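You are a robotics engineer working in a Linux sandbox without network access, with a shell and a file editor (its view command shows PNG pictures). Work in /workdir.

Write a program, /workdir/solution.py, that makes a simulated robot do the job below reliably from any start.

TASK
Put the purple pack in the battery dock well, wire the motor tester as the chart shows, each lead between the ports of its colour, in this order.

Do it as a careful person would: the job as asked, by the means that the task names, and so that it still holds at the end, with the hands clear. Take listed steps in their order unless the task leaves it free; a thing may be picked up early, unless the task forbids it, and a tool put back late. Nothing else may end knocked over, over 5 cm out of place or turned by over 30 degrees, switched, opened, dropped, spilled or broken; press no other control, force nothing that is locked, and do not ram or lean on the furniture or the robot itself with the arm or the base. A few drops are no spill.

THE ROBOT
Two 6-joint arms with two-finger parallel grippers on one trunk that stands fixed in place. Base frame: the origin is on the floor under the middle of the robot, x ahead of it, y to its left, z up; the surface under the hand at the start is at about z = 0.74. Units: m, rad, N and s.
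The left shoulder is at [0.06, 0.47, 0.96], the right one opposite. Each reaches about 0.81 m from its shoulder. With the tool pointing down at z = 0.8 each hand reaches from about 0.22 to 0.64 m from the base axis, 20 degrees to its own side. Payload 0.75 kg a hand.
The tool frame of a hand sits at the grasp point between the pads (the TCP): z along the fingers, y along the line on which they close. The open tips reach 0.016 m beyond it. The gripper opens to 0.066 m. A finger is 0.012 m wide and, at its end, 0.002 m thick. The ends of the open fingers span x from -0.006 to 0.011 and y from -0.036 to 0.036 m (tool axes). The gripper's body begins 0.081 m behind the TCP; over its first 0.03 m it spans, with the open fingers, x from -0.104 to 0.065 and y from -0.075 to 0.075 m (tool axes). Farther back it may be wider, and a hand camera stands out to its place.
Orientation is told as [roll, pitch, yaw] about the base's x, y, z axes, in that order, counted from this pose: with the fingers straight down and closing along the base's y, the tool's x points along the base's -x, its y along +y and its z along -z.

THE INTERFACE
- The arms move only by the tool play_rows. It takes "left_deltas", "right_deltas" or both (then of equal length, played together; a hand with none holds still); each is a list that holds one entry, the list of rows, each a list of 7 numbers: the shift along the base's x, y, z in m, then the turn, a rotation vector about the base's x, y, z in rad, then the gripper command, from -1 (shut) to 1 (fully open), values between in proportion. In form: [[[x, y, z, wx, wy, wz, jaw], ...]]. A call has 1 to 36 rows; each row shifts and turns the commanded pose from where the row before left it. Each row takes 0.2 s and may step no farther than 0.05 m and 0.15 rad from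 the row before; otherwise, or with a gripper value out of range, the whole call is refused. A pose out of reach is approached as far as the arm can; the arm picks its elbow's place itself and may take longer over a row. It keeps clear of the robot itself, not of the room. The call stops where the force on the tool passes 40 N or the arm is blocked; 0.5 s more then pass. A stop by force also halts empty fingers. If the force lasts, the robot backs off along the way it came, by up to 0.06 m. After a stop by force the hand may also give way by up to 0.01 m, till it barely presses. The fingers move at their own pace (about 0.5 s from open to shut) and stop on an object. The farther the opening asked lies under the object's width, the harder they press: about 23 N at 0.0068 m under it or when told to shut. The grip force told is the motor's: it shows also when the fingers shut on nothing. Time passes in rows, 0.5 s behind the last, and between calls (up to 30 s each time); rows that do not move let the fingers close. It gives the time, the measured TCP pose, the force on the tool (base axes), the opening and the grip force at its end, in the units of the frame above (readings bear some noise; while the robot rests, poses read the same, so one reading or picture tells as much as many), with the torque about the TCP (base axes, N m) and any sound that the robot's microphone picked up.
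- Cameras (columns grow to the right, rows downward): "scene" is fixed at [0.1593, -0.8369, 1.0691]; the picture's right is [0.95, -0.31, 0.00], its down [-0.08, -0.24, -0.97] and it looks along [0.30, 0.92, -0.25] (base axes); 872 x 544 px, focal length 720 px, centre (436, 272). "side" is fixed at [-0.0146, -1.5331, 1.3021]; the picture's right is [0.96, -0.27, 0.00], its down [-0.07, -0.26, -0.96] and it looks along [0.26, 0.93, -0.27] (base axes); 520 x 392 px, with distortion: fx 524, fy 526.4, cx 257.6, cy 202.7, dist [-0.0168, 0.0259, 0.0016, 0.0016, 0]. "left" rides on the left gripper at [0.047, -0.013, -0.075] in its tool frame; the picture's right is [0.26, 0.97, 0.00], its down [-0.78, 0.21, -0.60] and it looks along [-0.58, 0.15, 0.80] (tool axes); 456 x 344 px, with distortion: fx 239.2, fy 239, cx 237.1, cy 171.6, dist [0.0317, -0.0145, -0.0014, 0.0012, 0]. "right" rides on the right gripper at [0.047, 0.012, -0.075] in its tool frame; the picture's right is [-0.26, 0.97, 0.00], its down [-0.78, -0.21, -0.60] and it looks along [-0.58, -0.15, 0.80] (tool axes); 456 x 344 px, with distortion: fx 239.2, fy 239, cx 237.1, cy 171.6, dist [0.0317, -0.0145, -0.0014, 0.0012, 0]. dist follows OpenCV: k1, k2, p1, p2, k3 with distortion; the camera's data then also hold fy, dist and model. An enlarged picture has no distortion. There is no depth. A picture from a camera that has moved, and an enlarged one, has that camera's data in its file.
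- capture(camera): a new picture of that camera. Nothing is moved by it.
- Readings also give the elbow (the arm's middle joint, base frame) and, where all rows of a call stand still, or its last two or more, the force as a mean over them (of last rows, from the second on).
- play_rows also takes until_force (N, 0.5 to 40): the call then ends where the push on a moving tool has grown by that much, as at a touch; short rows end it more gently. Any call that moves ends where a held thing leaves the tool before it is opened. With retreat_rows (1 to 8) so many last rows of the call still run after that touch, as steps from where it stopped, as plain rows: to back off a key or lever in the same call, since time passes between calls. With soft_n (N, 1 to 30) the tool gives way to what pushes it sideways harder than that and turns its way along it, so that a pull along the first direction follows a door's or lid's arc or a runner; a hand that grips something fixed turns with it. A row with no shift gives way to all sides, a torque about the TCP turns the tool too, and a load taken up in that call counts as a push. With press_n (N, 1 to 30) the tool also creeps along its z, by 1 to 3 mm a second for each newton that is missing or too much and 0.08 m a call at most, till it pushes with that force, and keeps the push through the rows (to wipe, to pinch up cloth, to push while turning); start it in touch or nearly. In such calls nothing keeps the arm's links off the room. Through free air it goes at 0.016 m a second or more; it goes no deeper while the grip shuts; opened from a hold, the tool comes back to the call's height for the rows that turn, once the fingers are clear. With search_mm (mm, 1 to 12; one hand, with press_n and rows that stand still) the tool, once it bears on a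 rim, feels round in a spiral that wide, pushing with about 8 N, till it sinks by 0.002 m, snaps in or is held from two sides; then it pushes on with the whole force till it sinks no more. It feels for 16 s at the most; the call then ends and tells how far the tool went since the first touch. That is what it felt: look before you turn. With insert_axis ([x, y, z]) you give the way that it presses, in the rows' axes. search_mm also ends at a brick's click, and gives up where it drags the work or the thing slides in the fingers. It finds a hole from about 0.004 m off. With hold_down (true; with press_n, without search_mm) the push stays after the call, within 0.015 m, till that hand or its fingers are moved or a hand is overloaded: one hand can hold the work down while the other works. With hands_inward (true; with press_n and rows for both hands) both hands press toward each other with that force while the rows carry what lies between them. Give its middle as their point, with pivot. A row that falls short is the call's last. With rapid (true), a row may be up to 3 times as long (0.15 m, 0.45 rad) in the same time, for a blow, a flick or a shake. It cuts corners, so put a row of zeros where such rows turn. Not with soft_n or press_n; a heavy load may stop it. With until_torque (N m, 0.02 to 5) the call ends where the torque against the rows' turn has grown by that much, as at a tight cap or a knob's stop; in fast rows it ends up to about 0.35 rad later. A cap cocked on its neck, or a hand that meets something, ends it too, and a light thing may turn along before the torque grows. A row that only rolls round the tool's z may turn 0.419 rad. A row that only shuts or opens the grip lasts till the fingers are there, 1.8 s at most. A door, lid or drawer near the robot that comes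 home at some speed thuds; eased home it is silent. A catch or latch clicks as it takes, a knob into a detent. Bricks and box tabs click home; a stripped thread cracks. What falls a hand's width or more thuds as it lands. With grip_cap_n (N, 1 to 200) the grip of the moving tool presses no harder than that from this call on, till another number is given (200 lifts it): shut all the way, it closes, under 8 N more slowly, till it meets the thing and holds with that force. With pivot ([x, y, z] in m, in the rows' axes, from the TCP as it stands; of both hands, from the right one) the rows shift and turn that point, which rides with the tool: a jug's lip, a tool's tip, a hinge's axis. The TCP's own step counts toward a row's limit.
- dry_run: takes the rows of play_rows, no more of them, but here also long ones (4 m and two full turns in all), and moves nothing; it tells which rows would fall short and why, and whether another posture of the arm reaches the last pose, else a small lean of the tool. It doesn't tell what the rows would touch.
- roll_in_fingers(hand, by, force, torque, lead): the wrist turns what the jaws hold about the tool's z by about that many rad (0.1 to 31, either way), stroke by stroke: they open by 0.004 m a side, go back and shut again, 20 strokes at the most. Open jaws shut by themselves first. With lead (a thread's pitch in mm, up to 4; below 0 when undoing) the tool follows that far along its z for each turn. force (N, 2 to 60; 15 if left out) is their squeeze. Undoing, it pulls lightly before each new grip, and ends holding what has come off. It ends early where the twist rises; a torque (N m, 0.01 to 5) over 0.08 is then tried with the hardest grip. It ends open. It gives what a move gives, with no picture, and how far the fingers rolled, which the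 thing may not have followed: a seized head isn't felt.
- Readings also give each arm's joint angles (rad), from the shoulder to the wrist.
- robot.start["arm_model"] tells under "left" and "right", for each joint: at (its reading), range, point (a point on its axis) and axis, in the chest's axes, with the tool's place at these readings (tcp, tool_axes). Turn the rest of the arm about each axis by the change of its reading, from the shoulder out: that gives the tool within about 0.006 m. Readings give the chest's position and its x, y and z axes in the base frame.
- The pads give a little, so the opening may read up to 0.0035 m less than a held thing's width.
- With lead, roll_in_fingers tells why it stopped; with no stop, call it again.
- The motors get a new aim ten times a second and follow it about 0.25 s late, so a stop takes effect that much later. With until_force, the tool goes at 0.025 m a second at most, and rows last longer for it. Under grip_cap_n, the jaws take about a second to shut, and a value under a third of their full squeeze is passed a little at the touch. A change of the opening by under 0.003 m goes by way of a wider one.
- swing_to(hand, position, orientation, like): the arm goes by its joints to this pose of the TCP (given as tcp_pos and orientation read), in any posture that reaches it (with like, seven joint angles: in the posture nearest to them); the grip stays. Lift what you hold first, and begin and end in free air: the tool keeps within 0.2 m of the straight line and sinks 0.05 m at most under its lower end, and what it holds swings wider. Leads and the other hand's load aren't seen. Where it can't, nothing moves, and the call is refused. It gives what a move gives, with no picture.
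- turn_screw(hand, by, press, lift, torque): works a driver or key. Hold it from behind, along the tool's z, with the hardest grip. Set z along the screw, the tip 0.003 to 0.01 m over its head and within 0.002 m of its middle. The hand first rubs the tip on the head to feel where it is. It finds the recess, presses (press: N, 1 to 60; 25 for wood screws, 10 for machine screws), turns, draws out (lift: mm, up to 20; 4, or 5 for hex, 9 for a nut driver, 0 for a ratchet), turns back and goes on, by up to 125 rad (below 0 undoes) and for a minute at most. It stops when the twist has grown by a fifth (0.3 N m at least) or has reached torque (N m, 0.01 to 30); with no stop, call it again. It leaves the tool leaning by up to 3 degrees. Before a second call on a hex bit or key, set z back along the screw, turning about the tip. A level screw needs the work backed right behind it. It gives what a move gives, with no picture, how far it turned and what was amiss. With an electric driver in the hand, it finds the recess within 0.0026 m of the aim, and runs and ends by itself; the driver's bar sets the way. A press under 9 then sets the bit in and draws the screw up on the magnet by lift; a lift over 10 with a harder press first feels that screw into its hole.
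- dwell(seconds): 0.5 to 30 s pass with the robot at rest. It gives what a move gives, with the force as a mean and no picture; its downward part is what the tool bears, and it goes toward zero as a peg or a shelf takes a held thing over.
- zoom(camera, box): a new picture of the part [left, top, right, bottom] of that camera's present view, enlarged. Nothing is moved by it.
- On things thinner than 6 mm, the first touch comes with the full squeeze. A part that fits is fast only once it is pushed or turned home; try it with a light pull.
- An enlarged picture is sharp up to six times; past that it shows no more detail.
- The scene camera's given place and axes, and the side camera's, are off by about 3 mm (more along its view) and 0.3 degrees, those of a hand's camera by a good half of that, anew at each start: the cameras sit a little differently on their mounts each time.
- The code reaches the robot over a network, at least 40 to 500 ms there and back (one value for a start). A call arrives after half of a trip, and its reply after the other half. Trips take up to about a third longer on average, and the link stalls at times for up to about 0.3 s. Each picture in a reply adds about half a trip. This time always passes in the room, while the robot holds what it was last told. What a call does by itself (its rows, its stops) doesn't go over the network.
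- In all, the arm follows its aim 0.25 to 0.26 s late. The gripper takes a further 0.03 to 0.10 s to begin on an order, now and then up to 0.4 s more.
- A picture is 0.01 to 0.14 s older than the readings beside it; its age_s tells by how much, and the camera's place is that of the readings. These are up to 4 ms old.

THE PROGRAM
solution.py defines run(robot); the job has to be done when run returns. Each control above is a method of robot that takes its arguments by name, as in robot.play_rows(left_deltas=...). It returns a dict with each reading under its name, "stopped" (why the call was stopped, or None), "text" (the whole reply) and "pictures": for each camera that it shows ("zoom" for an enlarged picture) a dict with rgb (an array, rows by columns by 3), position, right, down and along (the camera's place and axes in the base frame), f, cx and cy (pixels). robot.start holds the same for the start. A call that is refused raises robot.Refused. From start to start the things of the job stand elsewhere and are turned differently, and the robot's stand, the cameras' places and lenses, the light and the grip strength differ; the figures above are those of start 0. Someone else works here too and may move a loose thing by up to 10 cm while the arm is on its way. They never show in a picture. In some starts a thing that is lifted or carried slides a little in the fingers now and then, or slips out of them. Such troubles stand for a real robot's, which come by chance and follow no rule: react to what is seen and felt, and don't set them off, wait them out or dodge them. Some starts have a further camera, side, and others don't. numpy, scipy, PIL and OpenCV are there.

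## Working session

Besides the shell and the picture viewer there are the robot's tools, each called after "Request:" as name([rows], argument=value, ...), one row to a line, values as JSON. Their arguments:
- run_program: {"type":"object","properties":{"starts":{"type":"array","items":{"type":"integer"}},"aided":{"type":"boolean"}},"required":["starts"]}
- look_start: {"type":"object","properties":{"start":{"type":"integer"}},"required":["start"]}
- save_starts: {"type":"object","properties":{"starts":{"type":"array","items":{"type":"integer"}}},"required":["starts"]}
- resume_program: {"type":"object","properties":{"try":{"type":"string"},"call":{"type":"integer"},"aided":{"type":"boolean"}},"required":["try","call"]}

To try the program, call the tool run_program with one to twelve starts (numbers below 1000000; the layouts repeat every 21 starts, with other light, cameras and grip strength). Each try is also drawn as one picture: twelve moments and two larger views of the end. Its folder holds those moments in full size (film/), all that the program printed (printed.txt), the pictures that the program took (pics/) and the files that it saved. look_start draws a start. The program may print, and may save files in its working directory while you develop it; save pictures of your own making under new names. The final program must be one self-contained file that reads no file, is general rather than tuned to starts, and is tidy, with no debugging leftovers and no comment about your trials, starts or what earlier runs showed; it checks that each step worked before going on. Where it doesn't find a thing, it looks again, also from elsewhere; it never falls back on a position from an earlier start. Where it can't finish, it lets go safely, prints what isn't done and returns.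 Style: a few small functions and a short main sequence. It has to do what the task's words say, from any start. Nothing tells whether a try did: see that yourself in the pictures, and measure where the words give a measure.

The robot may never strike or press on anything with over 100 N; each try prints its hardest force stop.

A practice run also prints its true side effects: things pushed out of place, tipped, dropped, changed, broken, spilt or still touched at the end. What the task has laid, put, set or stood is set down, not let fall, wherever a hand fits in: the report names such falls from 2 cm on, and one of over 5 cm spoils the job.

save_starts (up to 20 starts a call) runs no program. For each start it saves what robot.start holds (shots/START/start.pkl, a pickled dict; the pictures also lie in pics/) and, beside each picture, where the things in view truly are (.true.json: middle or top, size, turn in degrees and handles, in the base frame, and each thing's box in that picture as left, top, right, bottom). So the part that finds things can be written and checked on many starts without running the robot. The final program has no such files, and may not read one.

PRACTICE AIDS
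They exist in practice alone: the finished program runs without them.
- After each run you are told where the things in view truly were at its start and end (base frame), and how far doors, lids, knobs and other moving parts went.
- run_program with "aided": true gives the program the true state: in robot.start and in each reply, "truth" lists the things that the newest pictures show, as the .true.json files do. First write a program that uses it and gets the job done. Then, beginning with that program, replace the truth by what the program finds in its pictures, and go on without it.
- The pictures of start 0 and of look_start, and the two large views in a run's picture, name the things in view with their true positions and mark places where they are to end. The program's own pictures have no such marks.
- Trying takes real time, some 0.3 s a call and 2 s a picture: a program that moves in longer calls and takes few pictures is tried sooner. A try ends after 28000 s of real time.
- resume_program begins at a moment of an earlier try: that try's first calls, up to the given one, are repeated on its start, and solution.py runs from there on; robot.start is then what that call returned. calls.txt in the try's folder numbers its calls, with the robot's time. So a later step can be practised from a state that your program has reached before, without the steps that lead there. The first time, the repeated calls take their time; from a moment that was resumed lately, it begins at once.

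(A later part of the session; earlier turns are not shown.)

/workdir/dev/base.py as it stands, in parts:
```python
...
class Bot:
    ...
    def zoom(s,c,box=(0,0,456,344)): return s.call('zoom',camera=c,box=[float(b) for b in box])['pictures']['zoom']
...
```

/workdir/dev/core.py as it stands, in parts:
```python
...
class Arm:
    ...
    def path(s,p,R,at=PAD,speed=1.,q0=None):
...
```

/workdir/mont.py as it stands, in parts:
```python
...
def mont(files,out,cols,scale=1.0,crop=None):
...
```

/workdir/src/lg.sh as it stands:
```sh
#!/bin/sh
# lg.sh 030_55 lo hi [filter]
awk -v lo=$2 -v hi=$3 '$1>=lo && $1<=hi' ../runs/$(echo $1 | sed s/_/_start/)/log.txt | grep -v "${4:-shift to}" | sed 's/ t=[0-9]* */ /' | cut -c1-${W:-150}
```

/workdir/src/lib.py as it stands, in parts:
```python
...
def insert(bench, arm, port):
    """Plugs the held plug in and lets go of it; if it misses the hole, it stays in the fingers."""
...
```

```bash
cd /workdir/runs/034_start201; ls; ls film; ls pics | wc -l; cat printed.txt; head -30 calls.txt; python3 -c "
from PIL import Image
import glob
for f in ['film.png']+sorted(glob.glob('film/*'))[-4:]:
    try: print(f, Image.open(f).size)
    except Exception as e: print(f)
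"
```

```text
calls.txt
film
film.png
pics
printed.txt
solution.py
00_0s.png
01_44s.png
02_79s.png
03_137s.png
04_194s.png
05_273s.png
06_378s.png
07_519s.png
08_677s.png
09_833s.png
10_978s.png
11_1136s.png
424
Setback in wire_next: no pose to grasp from
Not done: the yellow lead is not home in the motor.
1 0.9 s swing_to
2 1.7 s swing_to
3 3.8 s play_rows
4 6.0 s play_rows
5 6.0 s zoom
6 9.3 s play_rows
7 9.4 s zoom
8 13.6 s play_rows
9 13.7 s zoom
10 15.8 s play_rows
11 15.8 s zoom
12 19.3 s play_rows
13 19.3 s zoom
14 21.1 s play_rows
15 21.2 s zoom
16 24.2 s play_rows
17 24.3 s zoom
18 25.8 s play_rows
19 25.8 s zoom
20 27.4 s play_rows
21 28.2 s play_rows
22 29.0 s play_rows
23 30.4 s play_rows
24 38.2 s play_rows
25 38.9 s play_rows
26 39.0 s zoom
27 40.6 s play_rows
28 41.4 s play_rows
29 42.1 s play_rows
30 42.9 s play_rows
film.png (1280, 1000)
film/08_677s.png (640, 400)
film/09_833s.png (640, 400)
film/10_978s.png (640, 400)
film/11_1136s.png (640, 400)
```

View /workdir/runs/034_start201/film.png

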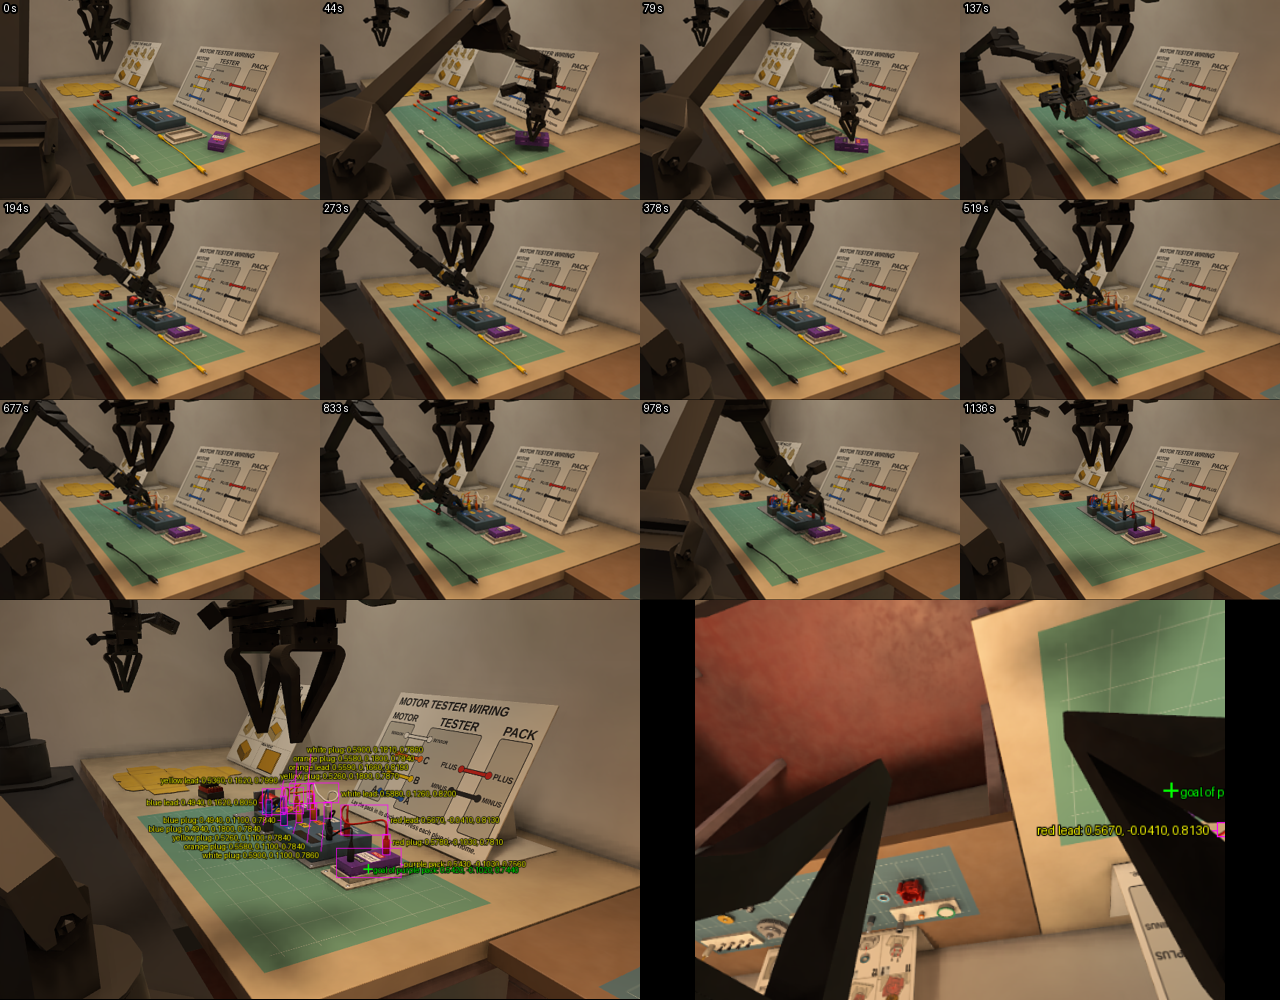

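```bash
cd /workdir/runs/034_start201; ls pics | sed 's/^[0-9]*_//' | sort | uniq -c; ls pics | head -6; cat pics/$(ls pics | grep json | head -1); echo; awk '$4=="zoom"{n++; printf "%d:%s@%s ", n, $1, $2}' calls.txt; cat /workdir/src/see.py /workdir/mont.py
```

```text
      1 left.json
      1 left.png
      1 right.json
      1 right.png
      1 scene.json
      1 scene.png
      1 side.json
      1 side.png
    208 zoom.json
    208 zoom.png
000_left.json
000_left.png
000_right.json
000_right.png
000_scene.json
000_scene.png
{"position": [0.3247, 0.178, 1.0614], "right": [-0.252, 0.9675, 0.018], "down": [0.7859, 0.1938, 0.5872], "along": [0.5647, 0.1621, -0.8093], "f": 239.2, "cx": 237.1, "cy": 171.6, "fy": 239.0, "dist": [0.0317, -0.0145, -0.0014, 0.0012, 0], "model": "radial", "age_s": 0.043}
1:5@6.0 2:7@9.4 3:9@13.7 4:11@15.8 5:13@19.3 6:15@21.2 7:17@24.3 8:19@25.8 9:26@39.0 10:37@48.1 11:48@57.1 12:61@67.9 13:63@72.7 14:65@77.2 15:67@78.6 16:72@86.1 17:85@97.4 18:87@103.0 19:90@108.9 20:92@112.3 21:94@116.0 22:96@118.7 23:98@120.8 24:100@128.4 25:102@133.7 26:104@136.6 27:106@139.2 28:115@151.2 29:117@156.7 30:131@169.5 31:135@183.0 32:137@184.6 33:138@184.7 34:140@186.6 35:158@206.5 36:160@210.0 37:162@212.5 38:164@216.3 39:171@225.0 40:173@227.4 41:186@238.6 42:188@242.5 43:190@244.0 44:191@244.0 45:193@245.7 46:251@293.5 47:253@295.2 48:255@296.7 49:256@296.7 50:258@298.4 51:277@316.3 52:278@316.4 53:280@320.0 54:282@323.8 55:284@328.1 56:290@336.1 57:294@346.0 58:296@347.5 59:297@347.6 60:299@349.5 61:317@369.4 62:319@373.0 63:321@374.9 64:323@377.9 65:328@383.1 66:330@387.5 67:332@388.9 68:333@389.0 69:335@390.7 70:354@407.9 71:355@408.0 72:358@415.5 73:360@418.7 74:362@420.5 75:364@428.3 76:366@431.9 77:368@435.9 78:370@439.7 79:376@445.7 80:383@466.9 81:385@471.3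 82:388@478.7 83:390@481.6 84:397@488.4 85:399@492.8 86:411@503.2 87:415@514.2 88:417@515.7 89:418@515.8 90:420@517.5 91:444@539.2 92:445@539.3 93:447@543.6 94:448@543.7 95:450@548.6 96:452@549.5 97:468@564.5 98:469@564.6 99:471@568.9 100:472@569.0 101:474@574.1 102:476@574.9 103:495@592.6 104:496@592.7 105:498@597.0 106:499@597.1 107:501@602.0 108:503@602.8 109:522@620.0 110:523@620.1 111:525@624.4 112:526@624.5 113:528@627.8 114:530@631.4 115:532@635.9 116:534@640.0 117:536@642.5 118:542@648.6 119:544@652.1 120:560@666.0 121:563@670.1 122:565@671.6 123:566@671.7 124:568@673.3 125:588@691.6 126:589@691.8 127:591@696.3 128:592@696.4 129:594@701.6 130:596@704.9 131:598@707.5 132:605@715.0 133:607@719.4 134:620@731.1 135:624@741.8 136:626@743.3 137:627@743.4 138:629@745.1 139:646@764.0 140:648@767.5 141:650@769.4 142:652@771.3 143:658@777.9 144:660@781.0 145:673@792.6 146:675@793.9 147:687@804.6 148:689@808.1 149:691@809.5 150:692@809.6 151:694@811.4 152:726@840.5 153:727@840.6 154:729@844.1 155:731@847.3 156:733@848.8 157:740@855.4 158:746@869.8 159:748@873.3 160:751@880.2 161:753@882.2 162:761@889.6 163:763@893.6 164:778@905.9 165:782@918.0 166:784@919.4 167:785@919.5 168:787@921.2 169:811@944.5 170:813@947.0 171:815@950.5 172:817@952.9 173:819@955.2 174:824@961.0 175:826@963.5 176:838@975.1 177:840@978.3 178:842@979.8 179:843@979.9 180:845@981.5 181:863@999.9 182:864@1000.0 183:866@1004.4 184:868@1007.5 185:870@1009.7 186:877@1016.4 187:882@1033.6 188:884@1035.0 189:885@1035.1 190:887@1037.2 191:903@1051.9 192:906@1058.0 193:908@1061.5 194:911@1068.6 195:913@1071.0 196:920@1077.6 197:922@1080.3 198:935@1092.5 199:937@1096.3 200:939@1097.8 201:940@1097.9 202:942@1098.9 203:960@1119.8 204:961@1119.9 205:963@1125.2 206:964@1125.3 207:967@1132.0 208:968@1132.0 """see.py run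 pics [cols] [scale]: pictures with the last fit (yellow), finds (magenta) and bench model (cyan)"""
from tools import *
d=sys.argv[1]; pics=[]
for t in sys.argv[2].split(','):
    a=t.split('-'); pics+=range(int(a[0]),int(a[-1])+1)
cols=int(sys.argv[3]) if len(sys.argv)>3 else 4; k=float(sys.argv[4]) if len(sys.argv)>4 else 1
R=records(d); files=picfiles(d); V={r['pic']:r['view'] for r in R if r['kind']=='view'}; ims=[]
for n in pics:
    if n not in V:
        im=cv2.imread(files[n-1]); im=cv2.resize(im,(int(456*k),int(456*k*im.shape[0]/im.shape[1]))); cv2.putText(im,str(n),(3,14),0,.5,(0,255,255),1); ims.append(im); continue
    v=mkview(V[n],files); im=cv2.resize(show(v,gamma=.85),None,fx=k,fy=k,interpolation=cv2.INTER_CUBIC if k>1 else cv2.INTER_AREA)
    m=BENCH[(BENCH[:,2]>.03)]; m=m[v.shows(m[:,:3])]
    for u in v.pixel(m[:,:3]): cv2.circle(im,tuple(int(round(x)) for x in (u+.5)*k-.5),0,(255,255,0),-1)
    for r in R:
        if r['kind']=='found' and r['pics'][-1]==n or r['kind']=='found' and len(r['pics'])==2 and n in r['pics']:
            for p in r['plugs'][:1]: draw(im,v,Plug(*p),(255,0,255),k)
        if r['kind']=='fit' and r['pics'][-1]==n: draw(im,v.within(*v.tool) if r['local'] else v,Plug(*r['plug']),k=k)
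    ims.append(im)
mont(ims,'/workdir/v/a.png',cols)
import sys,cv2,numpy as np
def mont(files,out,cols,scale=1.0,crop=None):
    ims=[]
    for f in files:
        im=cv2.imread(f) if isinstance(f,str) else f
        if crop: im=im[crop[1]:crop[3],crop[0]:crop[2]]
        im=cv2.resize(im,None,fx=scale,fy=scale,interpolation=cv2.INTER_AREA if scale<1 else cv2.INTER_CUBIC)
        if isinstance(f,str): cv2.putText(im,f[-32:],(4,14),0,0.45,(0,255,255),1)
        ims.append(im)
    h=max(i.shape[0] for i in ims); w=max(i.shape[1] for i in ims)
    rows=(len(ims)+cols-1)//cols
    M=np.zeros((rows*h,cols*w,3),np.uint8)
    for k,i in enumerate(ims): M[k//cols*h:k//cols*h+i.shape[0],k%cols*w:k%cols*w+i.shape[1]]=i
    cv2.imwrite(out,M)
if __name__=='__main__':
    mont(sys.argv[4:],sys.argv[1],int(sys.argv[2]),float(sys.argv[3]))
```

```bash
cat > /workdir/src/raw.py <<'E'
"""raw.py run pics cols scale: the plain pictures of a run"""
import sys,glob,cv2,numpy as np
sys.path.insert(0,'/workdir'); from mont import mont
d='/workdir/runs/'+sys.argv[1].replace('_','_start'); files=sorted(glob.glob(d+'/pics/*zoom.png')); pics=[]
for t in sys.argv[2].split(','):
    a=t.split('-'); pics+=[int(a[0])-10**4] if t[0]=='~' and 0 else range(int(a[0]),int(a[-1])+1)
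ims=[]
for n in pics:
    im=cv2.imread(files[n-1]); im=np.uint8(255*(im/255.)**.8); im=cv2.resize(im,None,fx=float(sys.argv[4]),fy=float(sys.argv[4]),interpolation=cv2.INTER_AREA); cv2.putText(im,str(n),(3,14),0,.5,(0,255,255),1); ims.append(im)
mont(ims,'/workdir/v/a.png',int(sys.argv[3]))
E
cd /workdir/src; python3 raw.py 034_201 86-106 5 0.75
```

```text
(no output)
```

View /workdir/v/a.png

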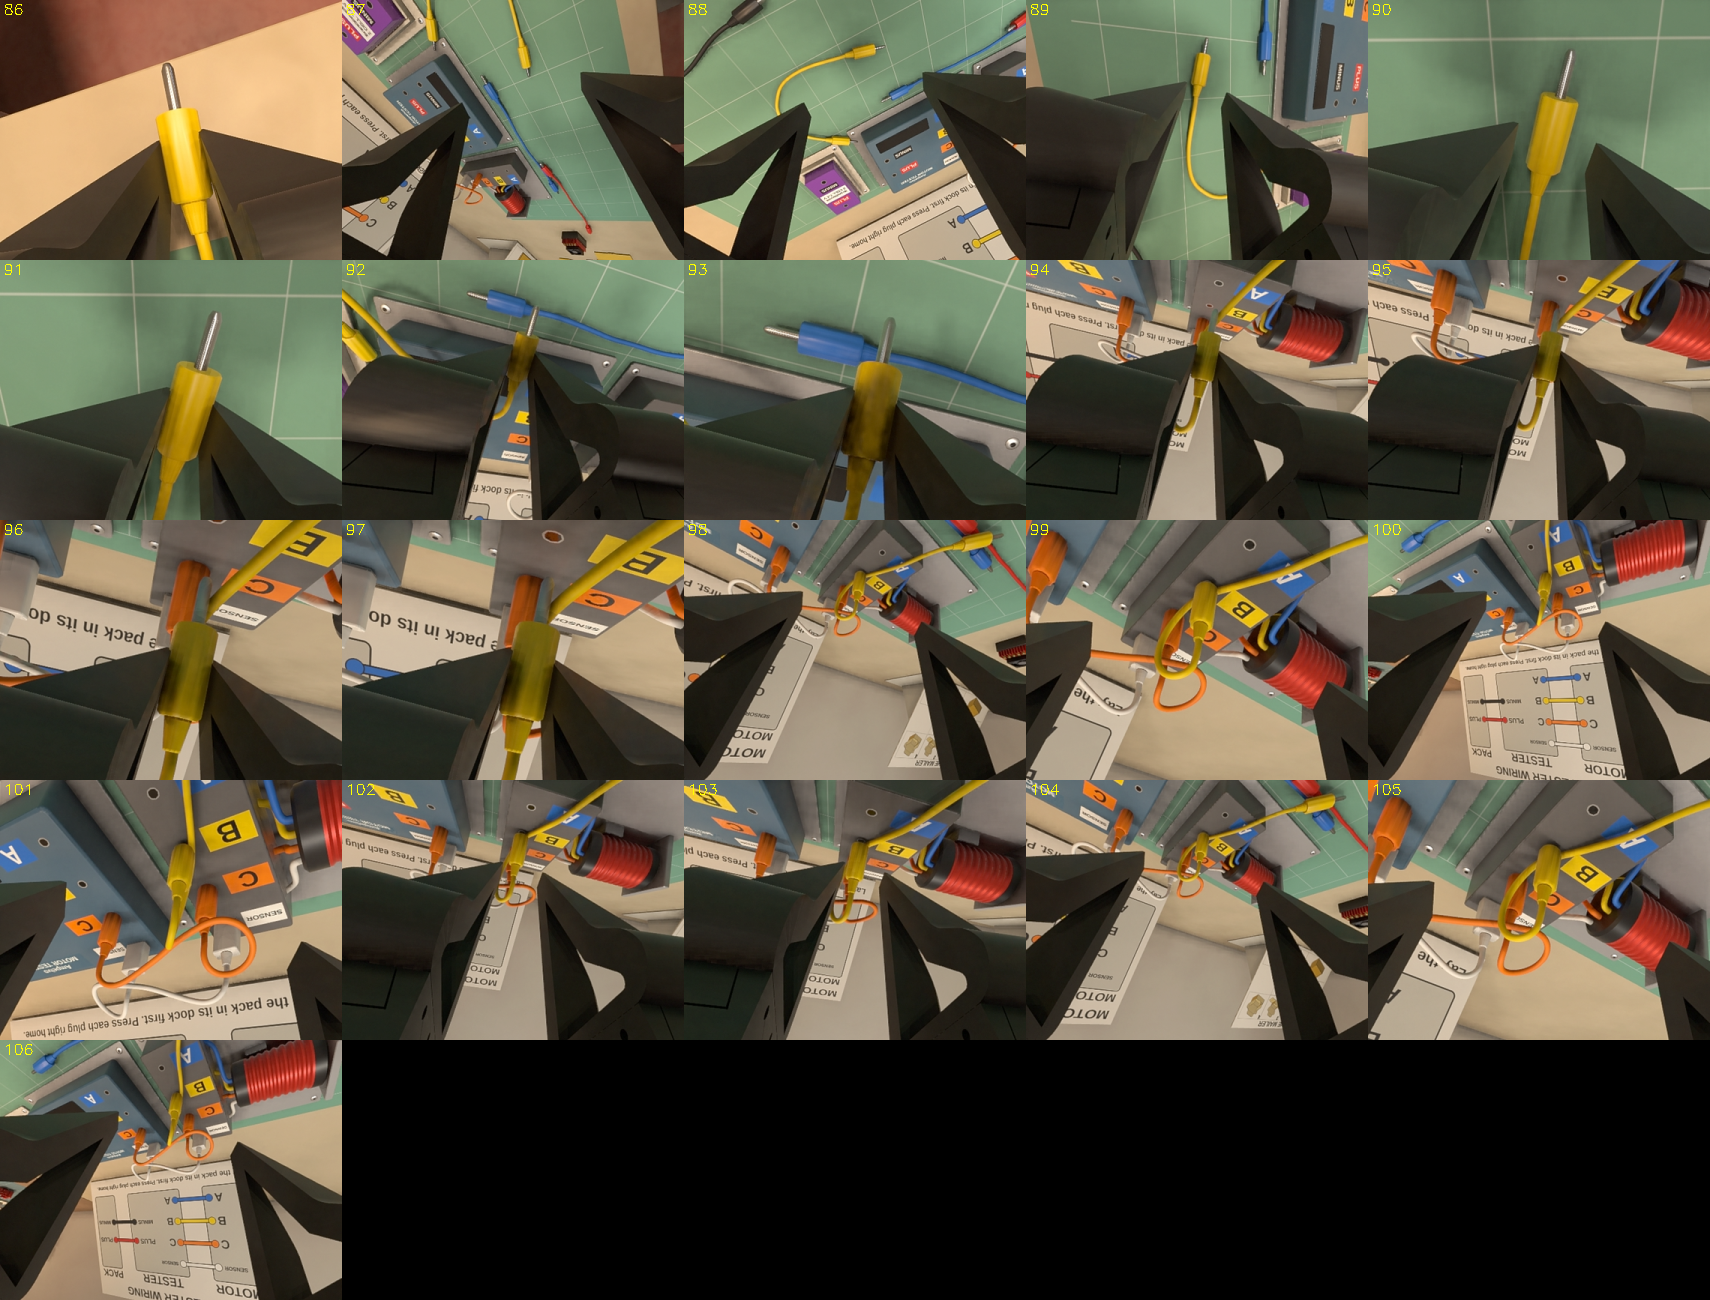

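```bash
cat > /workdir/src/ends.py <<'E'
"""ends.py run: the last close picture of each try"""
import sys,glob,cv2,numpy as np
sys.path.insert(0,'/workdir'); from mont import mont
ims=[]
for d in sorted(glob.glob('/workdir/runs/'+sys.argv[1]+'_*')):
    files=[f for f in sorted(glob.glob(d+'/pics/*zoom.png')) if cv2.imread(f).shape[1]==456 ] if 0 else sorted(glob.glob(d+'/pics/*zoom.png'))
    im=cv2.imread(files[-int(sys.argv[2]) if len(sys.argv)>2 else -1]); im=np.uint8(255*(im/255.)**.7); im=cv2.resize(im,(456,344),interpolation=cv2.INTER_AREA); cv2.putText(im,d[-8:],(3,14),0,.5,(0,255,255),1); ims.append(im)
mont(ims,'/workdir/v/a.png',4)
E
cd /workdir/src; python3 ends.py 034
```

```text
(no output)
```

View /workdir/v/a.png

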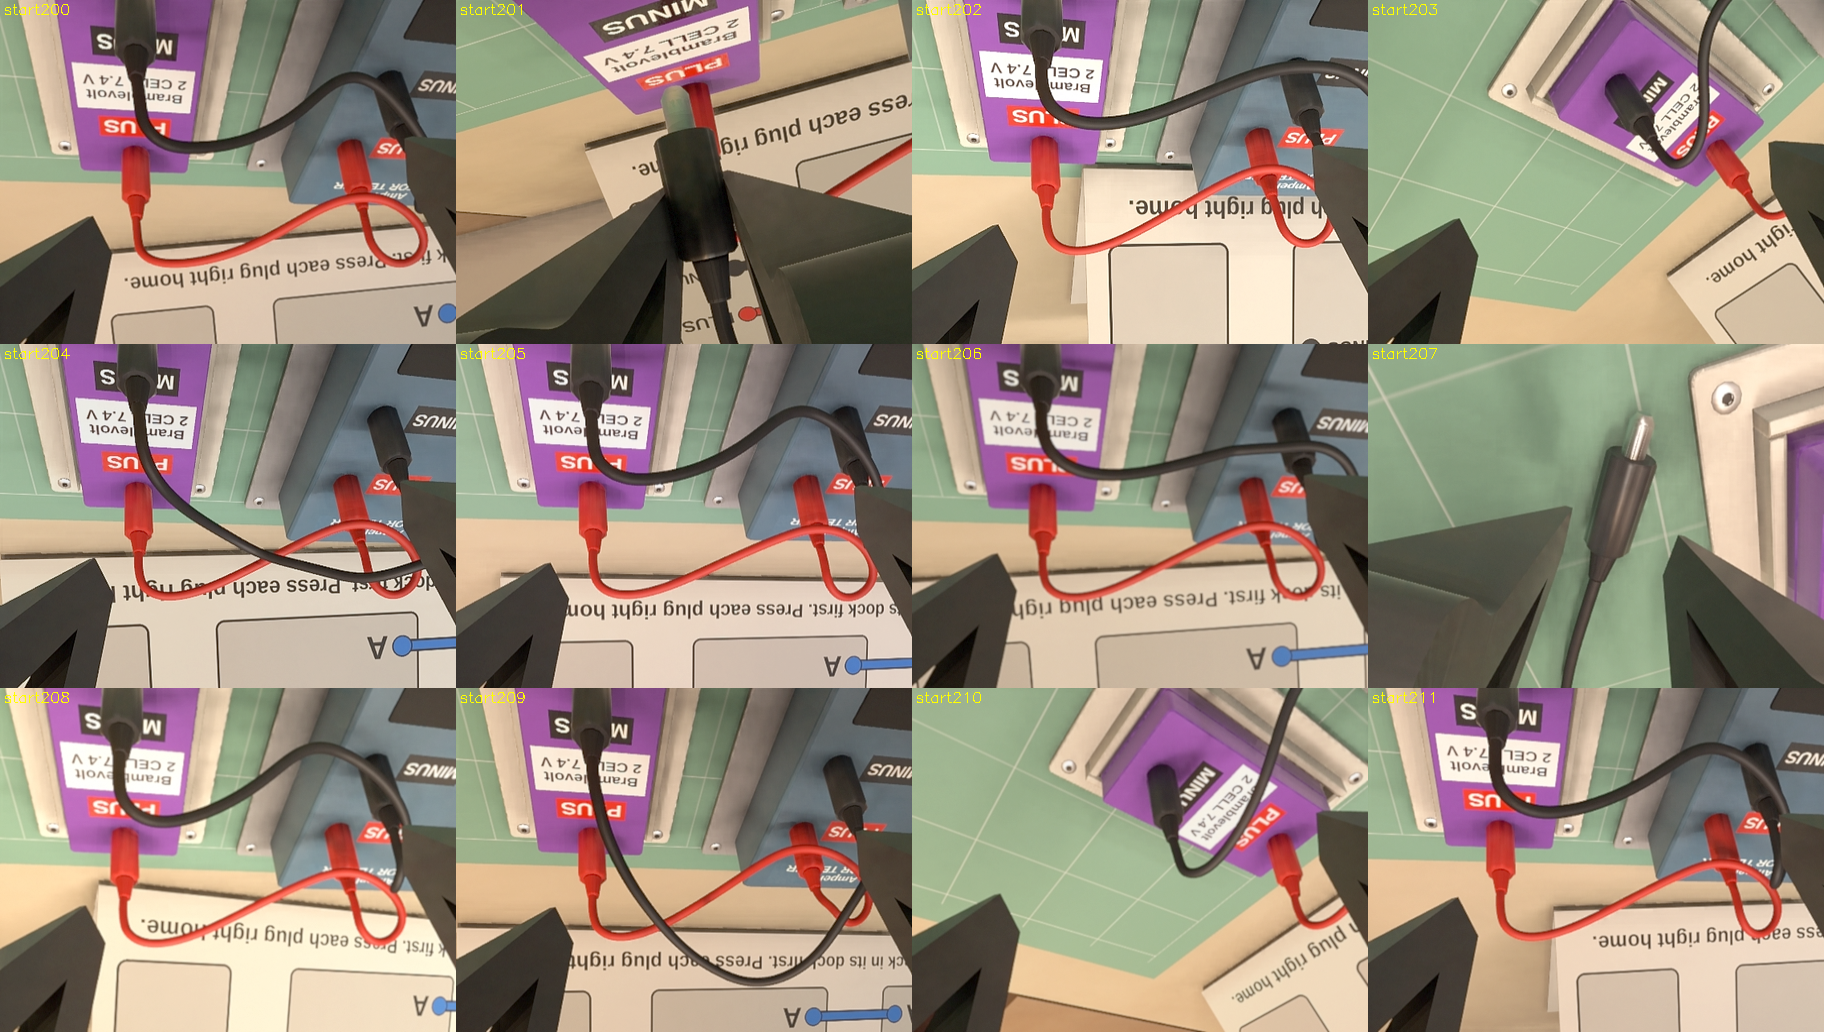

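```bash
cd /workdir/src; cat tools.py; sed -i "s/sorted(glob.glob(d+'\/pics\/\*zoom.png'))/sorted(glob.glob(d+'\/pics\/*zoom.png'),key=lambda f:int(f.split('\/')[-1].split('_')[0]))/g" raw.py ends.py; sh sm.sh 033 | cut -c1-900
```

```text
import sys, glob, os, pickle, json
sys.path[:0] = ['/workdir', '/workdir/src']
os.system('cd /workdir/src; cat [a-h]_*.py > lib.py')
from lib import *
import lib
from mont import mont
np.set_printoptions(precision=4, suppress=True, linewidth=190, legacy='1.25')
def r1(v): return (np.asarray(v) * 1e3).round(1)
def rundir(d): return d if os.path.isdir(d) else glob.glob('/workdir/runs/%s' % d.replace('_', '_start'))[0]
def records(d):
    f = open(rundir(d) + '/rec.pkl', 'rb'); out = []
    while True:
        try: out.append(pickle.load(f))
        except Exception: return out
def picfiles(d):
    fs = [f for f in sorted(glob.glob(rundir(d) + '/pics/*.png'), key=lambda f: int(os.path.basename(f).split('_')[0])) if '/000_' not in f]; n = max(r['pic'] for r in records(d)); return fs[len(fs) - n:] if 0 < len(fs) - n < 3 else fs
def mkview(s, files):
    v = View.__new__(View); v.__dict__.update(s); v.rgb = cv2.imread(files[s['pic'] - 1])[:, :, ::-1].copy()
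    v.smooth = cv2.GaussianBlur(v.rgb.astype(np.float32), (0, 0), 0.8); v.log = np.log(v.smooth + 25); v.free = cv2.imdecode(s['mask'], 0).astype(np.float32) / 255; return v
def views(d):
    files = picfiles(d); out = {}
    for r in records(d):
        if r['kind'] == 'view': v = mkview(r['view'], files); v.truth = r['truth']; v.n = r['n']; out[v.pic] = v
    return out
def origin_of(truth):
    o = np.array([t for t in truth if 'dock' in t['name']][0]['top']); o[2] = .74; return o
def true_plugs(truth, c):
    o = origin_of(truth); out = []
    for t in truth:
        if t['name'] == c + ' plug':
            y, k = np.radians([t['yaw'], t['tilt']]); d = np.array([-np.sin(y) * np.sin(k), np.cos(y) * np.sin(k), -np.cos(k)])
            out.append((np.array(t['centre']) - o + d * (.019 - t['size'][2] / 2), d))
    return out
def show(v, label='', gamma=1, mask=False):
    im = (255 * (v.rgb[:, :, ::-1] / 255.)**gamma).astype(np.uint8).copy()
    if mask: cv2.drawContours(im, cv2.findContours(np.uint8(v.free < .5), cv2.RETR_LIST, cv2.CHAIN_APPROX_NONE)[0], -1, (255, 0, 255), 1)
    cv2.putText(im, '%s %s' % (getattr(v, 'pic', ''), label), (3, 14), 0, .5, (0, 255, 255), 1); return im
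def draw(im, v, plug, col=(0, 255, 255), k=1):
    for u in v.pixel(outline(v, plug)[0]): cv2.circle(im, tuple(int(round(x)) for x in (u + .5) * k - .5), 0 if k < 2 else 1, col, -1)
-- 033_start63
PACK@15  || white t@53 lp s46 d1  | white m@103 lp s57 d1  == I .39 .37 || orange m@163 l s55 d3  | orange t@218 lp s52 d1  == I .42 .57 || yellow m@272 r-lay lp s55 d1  | yellow t@347 lp s51 d1  == I .33 .63 || blue m@407 lp s58 d1  | blue t@458 lp s58 d1  == I .40 .56 || red t@512 rp s54 d1  | red p@564 rp s54 d2  == I .39 .53 || black t@629 r s53 d1  | black p@665 rp s57 d1  == I !whi.17 .36 .40 .58 .39 .60 .44 !blu.00 .34 .40 .49 .60 .33 .36 t=1106
-- 033_start64
PACK@15  || white t@52 lp s53 d1  | white m@101 lp s49 d1  == I .33 .38 || orange m@153 l s54 d1  | orange t@192 lp s53 d1  == I .40 .54 || yellow m@248 lp s56 d1  | yellow t@302 lp s55 d1  == I .33 .61 || blue m@358 lp s58 d1  | blue t@409 lp s47 d1  == I .43 .55 || red t@469 l-lay rp s56 d1  | red p@540 rp s50 d1  == I .45 .56 || black t@598 rp s57 d1  | black p@647 rp s56 d1  == I !whi.24 .35 .41 .56 .36 .57 .38 !blu.11 .35 .38 .52 .62 .36 .36 t=1272
-- 033_start65
PACK@15  || white t@53 lpp s55 d2  | white m@130 l **the fingers have not shut on the plug alone@145** | white m@151 lpp **no pose to plug in from@201**-lay | white m@206 l s45 d1  == I .34 .39 || orange m@244 l s54 d1  | orange t@282 lp s49 d1  == I .44 .56 || yellow m@338 lp s65 d1  | yellow t@394 lp s55 d1  == I .40 .64 || blue m@448 lp s58 d1  | blue t@501 lp s56 d1  == I .41 .52 || red t@557 l-lay rp s54 d2  | red p@634 rp s54 d1  == I .39 .53 || black t@688 r s56 d1  | black p@723 rp s57 d1  == I .26 .34 .44 .56 .34 .65 .40 !blu.25 .52 .41 .65 .32 .29 t=1092
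-- 033_start66
PACK@15  || white t@54 l **the plug is not where it was@56** | white t@56 lpp s53 d1  | white m@134 lp s54 d1  == I .39 .37 || orange m@188 l s54 d1  | orange t@227 lp s53 d1  == I .41 .58 || yellow m@278 lp s53 d1  | yellow t@330 lp s55 d1  == I .39 .64 || blue m@383 lp s56 d1  | blue t@435 lp s57 d1  == I .39 .56 || red t@489 l-lay rp s57 d1  | red p@560 rp s51 d1  == I .36 .56 || black t@621 rp s54 d1  | black p@672 rp s52 d1  == I .28 .37 .39 .58 .35 .60 .43 !blu.22 .53 .35 .62 !bla.23 .31 .54 t=1112
-- 033_start67
PACK@15  **the pack is not where it was@17**PACK@29  || white t@67 lp s57 d1  | white m@117 lp s42 d5  == I .38 .43 || orange m@206 l s55 d1  | orange t@244 lp s50 d1  == I .44 .55 || yellow m@299 lp s54 d1  | yellow t@352 lp s60 d1  == I .39 .66 || blue m@405 l s57 d1  | blue t@443 lp s56 d1  == I .37 .57 || red t@498 rp s50 d1  | red p@548 rp s51 d1  == I .37 .52 || black t@602 rp s48 d1  | black p@651 rp s55 d1  == I !whi.20 .36 .37 .58 .36 .58 .40 !blu.10 .30 .35 .44 .57 .30 .40 t=1003
-- 033_start68
PACK@15  **the pack is not between the fingers@23** stoppedstopped in row 1 (right hand)the held thing left the  **stopped in row 1 (right hand): the held thing left the tool; the commanded pose is now the measured one@25**PACK@39  || white t@77 lp s49 d1  | white m@131 lp s55 d1  == I .38 .38 || orange m@182 l s53 d1  | orange t@221 lp s50 d1  == I .40 .57 || yellow m@279 lp s57 d1  | yellow t@329 lp s50 d1  == I .35 .63 || blue m@382 l s57 d1  | blue t@422 lp s58 d1  == I .38 .57 || red t@476 rp s58 d1  | red p@527 rp s60 d4  == I .29 .46 || black t@610 rp s56 d1  | black p@659 rp s50 d1  == I !whi.23 .34 .39 .57 .40 .63 .43 !blu.00 !whi.25 .36 .29 .33 .48 .31 .39 t=1345
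-- 033_start69
PACK@15  || white t@55 lp s55 d1  | white m@106 lp s47 d1  == I .36 .35 || orange m@161 l s61 d1  | orange t@197 lp s54 d1  == I .38 .54 || yellow m@254 l **no pose to grasp from@256** | yellow m@256 lpp s59 d1  | yellow t@339 lp s54 d1  == I .40 .64 || blue m@393 lp s56 d3  | blue t@463 lp s59 d1  == I .40 .52 || red t@518 r **no pose to grasp from@523** | red t@523 l-lay r s51 d1  | red p@585 rp s57 d1  == I .37 .55 || black t@642 rp s61 d1  | black p@693 rp s47 d1  == I !whi.21 .27 .36 .52 .38 .65 .45 !blu.25 .36 .42 .50 .45 .36 .29 t=1293
-- 033_start70
PACK@15 PACK@40  || white t@77 lp s46 d1  | white m@129 lp s51 d2  == I .34 .41 || orange m@192 l s54 d1  | orange t@230 lp s54 d1  == I .35 .57 || yellow m@286 lp s51 d1  | yellow t@338 lp s51 d1  == I .40 .65 || blue m@392 lp s57 d1  | blue t@445 lp s54 d1  == I .38 .57 || red t@499 rpp **the plug sits askew in the fingers@543**-lay | red t@548 r s54 d1  | red p@585 rp s53 d1  == I .46 .56 || black t@644 lp s54 d1  | black p@695 lp s54 d1  == I !whi.22 .37 .37 .53 .42 .61 .44 !blu.00 .32 .28 .50 .55 .36 !bla.22 .35 t=1198
-- 033_start71
PACK@15  || white t@55 l s53 d2  | white m@101 lpp **no pose to plug in from@142**-lay | white m@147 lpp **no pose to plug in from@191**-lay | white m@196 lpp **no pose to plug in from@238**-lay | white m@243 == PULL == REGRIP pop s39 d1  | white t@286 **no plug within reach@319** | white t@319 **no plug within reach@353** | white t@353 **no plug within reach@387** | white t@387 == PULL == REGRIP pop s51 d1  | white m@428 lp s48 d1  == I .38 .42 || orange m@482 l s53 d1  | orange t@523 lp s49 d1  == I .50 .60 || yellow m@580 lp s59 d1  | yellow t@634 lp s46 d1  == I .43 .60 || blue m@691 l s54 d1  | blue t@729 lp s53 d3  == I .53 .58 || red t@801 l s55 d1  | red p@839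 lp s49 d1  == I .39 .46 || black t@897 lp s56 d1  | black p@953 lp s54 d1  == I !whi.15 .43 .50 .64 .42 .59 .39 !blu.22 .31 .39 .51 .64 .33 .33 t=1545
-- 033_start72
PACK@15  || white t@63 lppp s48 d1  | white m@152 lpp s54 d1  == I .41 .45 || orange m@225 l s56 d1  | orange t@260 lp s57 d1  == I .47 .62 || yellow m@314 lp s51 d1  | yellow t@365 lp s52 d1  == I .40 .64 || blue m@418 l s53 d1  | blue t@455 lp s54 d1  == I .42 .59 || red t@510 rp s60 d1  | red p@562 rp s52 d1  == I .35 .58 || black t@619 rp s56 d1  | black p@668 rp s44 d1  == I !whi.20 .45 .48 .60 .40 .62 .42 !blu.11 .40 .42 .44 .65 .28 .31 t=1014
-- 033_start73
PACK@15  || white t@53 lp s56 d1  | white m@103 lp s56 d1  == I .48 .50 || orange m@159 l stoppedstopped in row 9 (left hand)the held thing left the t **stopped in row 9 (left hand): the held thing left the tool; the commanded pose is now the measured one@175** | orange m@177 lp s56 d1  | orange t@234 lp s49 d1  == I .40 .62 || yellow m@288 lp s60 d1  | yellow t@343 lp s55 d1  == I .39 .63 || blue m@398 lppp s54 d1  | blue t@489 lp s54 d1  == I .36 .55 || red t@544 rp s56 d1  | red p@599 rp s53 d1  == I .34 .61 || black t@658 r s59 d1  | black p@697 rp s52 d2  == I .27 .31 .37 .60 .37 .59 .46 !blu.24 .52 .47 .59 .31 !bla.32 .32 t=1321
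-- 033_start80
PACK@15  || white t@52 l **no pose to grasp from@58** | white t@58 r-lay lp s42 d1  | white m@131 r-lay lppp s53 d1  == I .43 .38 || orange m@239 l s56 d1  | orange t@279 l s55 d4  == I .46 .62 || yellow m@346 r-lay l **the fingers have not shut on the plug alone@378** | yellow m@380 l **something keeps the fingers from the plug@396** | yellow m@396 lp s48 d1  | yellow t@451 lp s54 d1  == I .40 .63 || blue m@507 l s55 d1  | blue t@545 lp s55 d1  == I .38 .55 || red t@599 rp s55 d1  | red p@649 rp s51 d1  == I .33 .45 || black t@706 r s53 d1  | black p@746 rp s54 d2  == I !whi.21 .32 .46 .59 .36 .63 .41 !blu.22 .30 .41 .49 .44 .30 .32 t=1337
```

```bash
cd /workdir/src; sh lg.sh 033_71 101 243 "shift to\|nudge\|push\|look" | cut -c1-130; sh lg.sh 033_65 151 210 "shift to\|nudge\|push\|look"| cut -c1-130; cat t_plan.py; sed -n 1,32p c_plug.py
```

```text
101 == PLUG white motor cpu 27
105 found [-13.4 102.2 47.8] az-151 dip3 s0.50 roll0 err [0.8 0.3 5.8] 3d | [-67.3 231.5 21.9] az82 dip53 s0.35 roll0 | [-67.4 72.
105 grasp plan left 1.4 [-13.5 102.2 50.3] 29/3/0 slant 90
105 grasp plan right 4.2 [-14.6 101.0 49.6] 16/41/21 slant 130
105 grasp plan left 2.0 [-67.3 231.5 21.9] -47/29/42 slant 46
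105 grasp plan right inf False
105 chosen left [-13.4 102.2 47.8]
105 grasp plan left 1.4 [-13.5 102.2 50.3] 29/3/0 slant 90
107 found [-12.5 102.5 45.9] az-154 dip-8 s0.52 roll0 err [1.7 0.6 3.9] 8d
107 fit [-14.1 101.6 43.5] az-153 dip-4 s0.47 roll82 err [0.1 -0.3 1.5] 4d
107 grasp plan left 2.3 [-14.1 102.0 46.0] 27/-4/-7 slant 90
109 found [-12.8 102.9 43.5] az-154 dip-20 s0.49 roll0 err [1.4 1.0 1.5] 20d
109 fit [-13.8 101.9 42.0] az-153 dip-2 s0.46 roll87 err [0.4 -0.1 -0.0] 2d
109 grasp plan left 2.6 [-13.8 102.0 44.5] 27/-2/-3 slant 90
112 grip 0 gap 8.0 [-13.3 102.0 43.5]
114 held [3.2 -0.0 12.2] slant 91 yaw -0.7 s0.43 tip err [-0.9 2.7 -1.2] true slant 88
114 plan_pivot 0.0 [-75.4 200.0 29.0] 0/5/0
118 grip 0 gap 8.3 [-80.3 201.5 46.2]
126 grip 0 gap 7.8 [-77.8 199.5 21.3]
128 held [4.7 0.4 10.6] slant 56 yaw 0.8 s0.45 tip err [-15.9 17.2 -1.1] true slant 4
128 plan_pivot 0.0 [-75.4 200.0 29.0] 0/5/0
132 grip 0 gap 8.3 [-79.5 201.1 46.9]
140 grip 0 gap 7.7 [-76.3 199.6 23.9]
142 held [5.9 0.2 9.3] slant 57 yaw 0.4 s0.44 tip err [-16.8 16.4 0.2] true slant 4
142 ** SETBACK no pose to plug in from
143 plan_release 1.5 [-93.0 236.0 14.5] -40/-11/37
146 grip 26 gap 25.7 [-91.6 235.0 14.6]
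147 == PLUG white motor cpu 47
151 found [-92.4 232.2 19.8] az147 dip27 s0.51 roll-0 err [-0.6 -2.5 2.7] 97d | [-48.7 212.2 41.1] az-17 dip-8 s0.21 roll0 | [-51.
151 grasp plan left 0.8 [-92.4 232.2 19.8] -33/-11/0 slant 52
151 grasp plan right inf False
151 chosen left [-92.4 232.2 19.8]
151 grasp plan left 0.8 [-92.4 232.2 19.8] -33/-11/0 slant 52
153 found [-92.5 232.4 15.4] az147 dip39 s0.52 roll0 err [-0.7 -2.3 -1.7] 89d | [-69.3 237.4 29.6] az175 dip76 s0.12 roll-0 err [2
153 fit [-91.0 232.2 16.4] az147 dip37 s0.64 roll51 err [0.8 -2.5 -0.7] 90d
153 grasp plan left 1.3 [-91.0 232.2 16.4] -24/-6/10 slant 46
155 found [-96.0 234.5 17.9] az140 dip53 s0.46 roll-0 err [-4.1 -0.2 0.9] 83d | [-59.9 236.5 20.9] az13 dip-2 s0.19 roll0 err [31.
155 fit [-90.6 232.1 15.7] az147 dip33 s0.48 roll55 err [1.2 -2.6 -1.3] 93d
155 grasp plan left 1.5 [-90.6 232.1 15.7] -25/-4/11 slant 52
158 grip 0 gap 7.7 [-91.2 233.0 14.4]
160 held [2.9 0.5 8.4] slant 49 yaw 1.1 s0.44 tip err [-10.1 28.1 -2.3] true slant -41
160 plan_pivot 0.0 [-75.4 200.0 29.0] 0/5/0
167 grip 0 gap 8.1 [-78.7 199.1 49.3]
175 grip 0 gap 7.8 [-77.3 199.7 23.9]
177 held [3.4 0.4 8.0] slant 53 yaw 0.8 s0.44 tip err [-16.3 16.7 0.7] true slant 5
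177 plan_pivot 0.0 [-75.4 200.0 29.0] 0/5/0
181 grip 0 gap 8.5 [-79.4 199.7 47.5]
189 grip 0 gap 8.0 [-76.7 199.7 23.3]
191 held [3.3 0.3 7.9] slant 53 yaw 0.7 s0.43 tip err [-15.8 15.9 0.6] true slant 4
191 ** SETBACK no pose to plug in from
192 plan_release 2.0 [-94.5 238.0 14.2] -38/-1/32
195 grip 26 gap 25.8 [-94.2 236.2 13.5]
196 == PLUG white motor cpu 65
200 found [-91.0 233.4 15.2] az138 dip40 s0.47 roll0 err [0.1 -2.3 -0.8] 97d | [19.3 187.6 40.2] az-23 dip2 s0.19 roll-0 err [-28.
200 grasp plan left 0.2 [-91.0 233.4 15.2] -42/2/0 slant 52
200 grasp plan right inf False
200 chosen left [-91.0 233.4 15.2]
200 grasp plan left 0.2 [-91.0 233.4 15.2] -42/2/0 slant 52
202 found [-92.8 233.6 17.9] az147 dip24 s0.49 roll0 err [-1.7 -2.1 1.9] 105d
202 fit [-89.8 233.2 16.8] az144 dip30 s0.58 roll53 err [1.3 -2.4 0.7] 102d
202 grasp plan left 1.6 [-89.8 233.2 16.8] -23/-6/19 slant 52
204 found [-95.4 235.1 18.9] az132 dip59 s0.40 roll-0 err [-4.2 -0.6 2.9] 84d | [-60.5 213.1 34.4] az169 dip24 s0.14 roll0
204 fit [-89.6 233.3 16.2] az144 dip31 s0.55 roll51 err [1.6 -2.4 0.1] 101d
204 grasp plan left 1.6 [-89.6 233.3 16.2] -21/-4/21 slant 52
207 grip 0 gap 8.0 [-89.4 233.0 16.0]
209 held [3.2 0.7 12.6] slant 55 yaw 0.3 s0.45 tip err [-16.0 30.2 -0.9] true slant -67
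209 plan_pivot 0.0 [-75.4 200.0 29.0] 0/5/0
213 grip 0 gap 8.6 [-79.2 200.6 46.9]
221 grip 0 gap 7.9 [-77.6 200.4 23.5]
223 held [3.5 0.6 11.2] slant 53 yaw 0.6 s0.41 tip err [-15.8 16.7 -0.8] true slant 3
223 plan_pivot 0.0 [-75.4 200.0 29.0] 0/5/0
228 grip 0 gap 8.3 [-79.1 199.4 48.4]
236 grip 0 gap 7.7 [-77.4 199.8 22.3]
238 held [5.2 0.4 11.6] slant 54 yaw 0.5 s0.43 tip err [-15.7 15.6 0.9] true slant 4
238 ** SETBACK no pose to plug in from
239 plan_release 1.6 [-93.7 263.6 16.7] 38/-14/-38
242 grip 26 gap 25.7 [-95.3 262.7 15.6]
243 == PLUG white motor cpu 82
243 == PULL
243 == REGRIP
151 == PLUG white motor cpu 43
155 found [-87.6 101.9 9.6] az-154 dip14 s0.44 roll-0 err [3.2 -6.6 -7.5] 86d | [-18.6 136.8 46.5] az-141 dip11 s0.26 roll0 | [-66
155 grasp plan left 1.9 [-88.3 101.9 12.0] 26/14/-8 slant 90
155 grasp plan right 1.5 [-88.5 101.4 11.8] 26/24/0 slant 100
155 grasp plan left 2.7 [-19.4 137.0 48.9] 39/11/-16 slant 90
155 grasp plan right 1.7 [-19.6 136.0 48.7] 39/31/0 slant 110
155 grasp plan left inf False
155 grasp plan right 3.9 [-66.1 74.8 19.9] 95/28/-51 slant 40
155 chosen left [-87.6 101.9 9.6]
155 grasp plan left 1.9 [-88.3 101.9 12.0] 26/14/-8 slant 90
157 found [-91.0 105.6 19.6] az-152 dip23 s0.44 roll-0 err [-0.2 -2.9 2.5] 79d | [-77.5 84.9 39.9] az-62 dip42 s0.18 roll-0 err [1
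157 fit [-88.2 107.6 17.2] az-151 dip31 s0.57 roll59 err [2.6 -0.8 0.1] 74d
157 grasp plan left 2.6 [-88.2 107.6 17.2] 14/-4/-22 slant 52
159 found [-91.2 105.6 20.1] az-152 dip17 s0.40 roll-0 err [-0.3 -2.9 3.0] 82d | [-70.7 83.8 37.9] az-37 dip55 s0.21 roll0 err [20
159 fit [-88.1 107.7 17.1] az-150 dip33 s0.57 roll57 err [2.7 -0.8 -0.0] 73d
159 grasp plan left 2.2 [-88.1 107.7 17.1] 15/-3/-20 slant 52
164 grip 0 gap 8.2 [-87.2 107.8 16.9]
166 held [5.6 0.4 10.0] slant 49 yaw 0.8 s0.39 tip err [-11.4 9.1 -1.2] true slant 23
171 held [5.1 -0.3 9.5] slant 52 yaw 0.3 s0.43 tip err [0.9 1.9 0.3] true slant 49
171 plan_pivot 0.0 [-75.4 200.0 29.0] 0/5/0
175 grip 0 gap 8.5 [-81.8 200.1 45.3]
183 grip 0 gap 7.8 [-74.9 199.2 26.9]
185 held [5.4 0.1 9.6] slant 59 yaw 0.9 s0.48 tip err [-16.3 17.8 -1.0] true slant 5
185 plan_pivot 0.0 [-75.4 200.0 29.0] 0/5/0
191 grip 0 gap 8.3 [-78.9 199.8 47.8]
199 grip 0 gap 8.1 [-76.1 198.9 26.1]
201 held [5.2 0.2 9.6] slant 59 yaw 1.2 s0.48 tip err [-16.8 18.6 -1.5] true slant 5
201 ** SETBACK no pose to plug in from
202 plan_release 2.2 [-93.6 261.2 14.9] -41/-10/37
205 grip 26 gap 24.8 [-90.8 266.3 16.3]
206 == PLUG white motor cpu 63
210 found [-93.6 252.0 13.4] az134 dip34 s0.54 roll0 err [1.4 -1.4 -0.6] 116d | [-6.5 169.3 38.9] az162 dip1 s0.21 roll-0 | [-34.4
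210 grasp plan left 0.0 [-93.6 252.0 13.4] -46/-10/0 slant 46
210 grasp plan right 4.1 [-93.6 252.0 15.6] -16/8/42 slant 52
210 chosen left [-93.6 252.0 13.4]
210 grasp plan left 0.0 [-93.6 252.0 13.4] -46/-10/0 slant 46
from tools import *
import time
def fake(n):
    s=pickle.load(open('/workdir/shots/%d/start.pkl'%n,'rb')); T=[]
    for f in glob.glob('/workdir/shots/%d/pics/*.true.json'%n):
        t=json.load(open(f)); T+=[x for x in (t if isinstance(t,list) else t['things']) if x['name']+str(x.get('centre')) not in [y['name']+str(y.get('centre')) for y in T]]
    class R: start=s; swing_to=lambda **k: s; Refused=KeyError
    o=origin_of(T); return Bench([Arm(R,h,o) for h in('left','right')]),T,o
def hl(R):
    e=Rotation.from_matrix(R@FINGERS_DOWN).as_euler('xyz',degrees=True); return '%d/%d/%d'%(round(e[2]),round(-e[1]),round(e[0]))
if __name__=='__main__':
  for n in range(20):
    b,T,o=fake(n); pk=[t for t in T if 'pack' in t['name']][0]; pose=(np.r_[(pk['centre']-o)[:2],0],rot_z(np.radians(pk['yaw']+90))); b.depth=max(.1,pose[0][0]+.055)
    t0=time.time(); c,g,way,goal=plan_pack(b,b.arms[1],pose); s='%2d %s pack %d: %.1f %s'%(n,o[:2].round(2),(pk['yaw']+270)%360-180,c,g and (hl(g[1])+' %d'%(g[0][0]*1e3)))
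    if goal is not DOCKED: c,g,_,g2=plan_pack(b,b.arms[1],goal); s+=' via %d: %.1f %s %d %s'%(np.degrees(rotvec(goal[1])[2]),c,hl(g[1]),g[0][0]*1e3,g2 is DOCKED)
    s+=' %.1fs |'%(time.time()-t0); b.note_docked(*DOCKED)
    for col,ports in b.leads.items():
        s+=' '+col[0]+':'
        for a in b.arms:
            cs=[plan_insertion(b,a,p) for p in ports]
            if min(cs).cost<99: s+=a.name[0].upper()+','.join('%.1f(%s)'%(x.cost,hl(x.R).split('/')[0]) if x.cost<99 else '-' for x in cs)
        for p in ports: p.filled=True
    print(s)
# ---------------------------------------------------------------- seeing plugs

HUES = dict(orange=-45, yellow=-83, blue=128, red=-4, purple=53)
FRONT, REAR, TAIL = 14 * MM, -10 * MM, -19 * MM


def rings(power, *sections):
    """The vertices of a convex part, from its sections (z, half thickness, half width) in mm."""
    a = np.arange(24) * np.pi / 12
    x, y = (np.sign(c) * np.abs(c)**power for c in (np.cos(a), np.sin(a)))
    return np.concatenate([np.c_[x * s[1], y * s[-1], np.full(24, s[0])] for s in sections]) * MM


RELIEF = rings(1, (-10, 3.75), (-19, 2.35))
ROUND = rings(1, (14, 5.3), (13.4, 5.9), (-9.1, 5.9), (-10, 5))
FLAT = rings(0.27, (14, 4.4, 7.6), (13.6, 4.8, 8), (-9.1, 4.8, 8), (-10, 3.9, 7.1))
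JACK = ROUND, RELIEF, rings(1, (14, 1.75), (25.9, 1.75), (27.9, 0.7))
BARREL = ROUND, RELIEF, rings(1, (14, 2.75), (21.8, 2.75), (23, 1.5))
USB = FLAT, RELIEF, rings(0.15, (14, 2.25, 6), (21.5, 2.25, 6), (23, 1, 5))
SHAPES = dict(white=USB, orange=JACK, yellow=JACK, blue=JACK, red=BARREL, black=BARREL)


@dataclass
class Plug:
    """A plug's pose: p lies on its axis in the body, z points to the pin, y along the body's width."""
    colour: str
    p: np.ndarray
    R: np.ndarray
    score: float = 0

    @property
    def axis(self):
```

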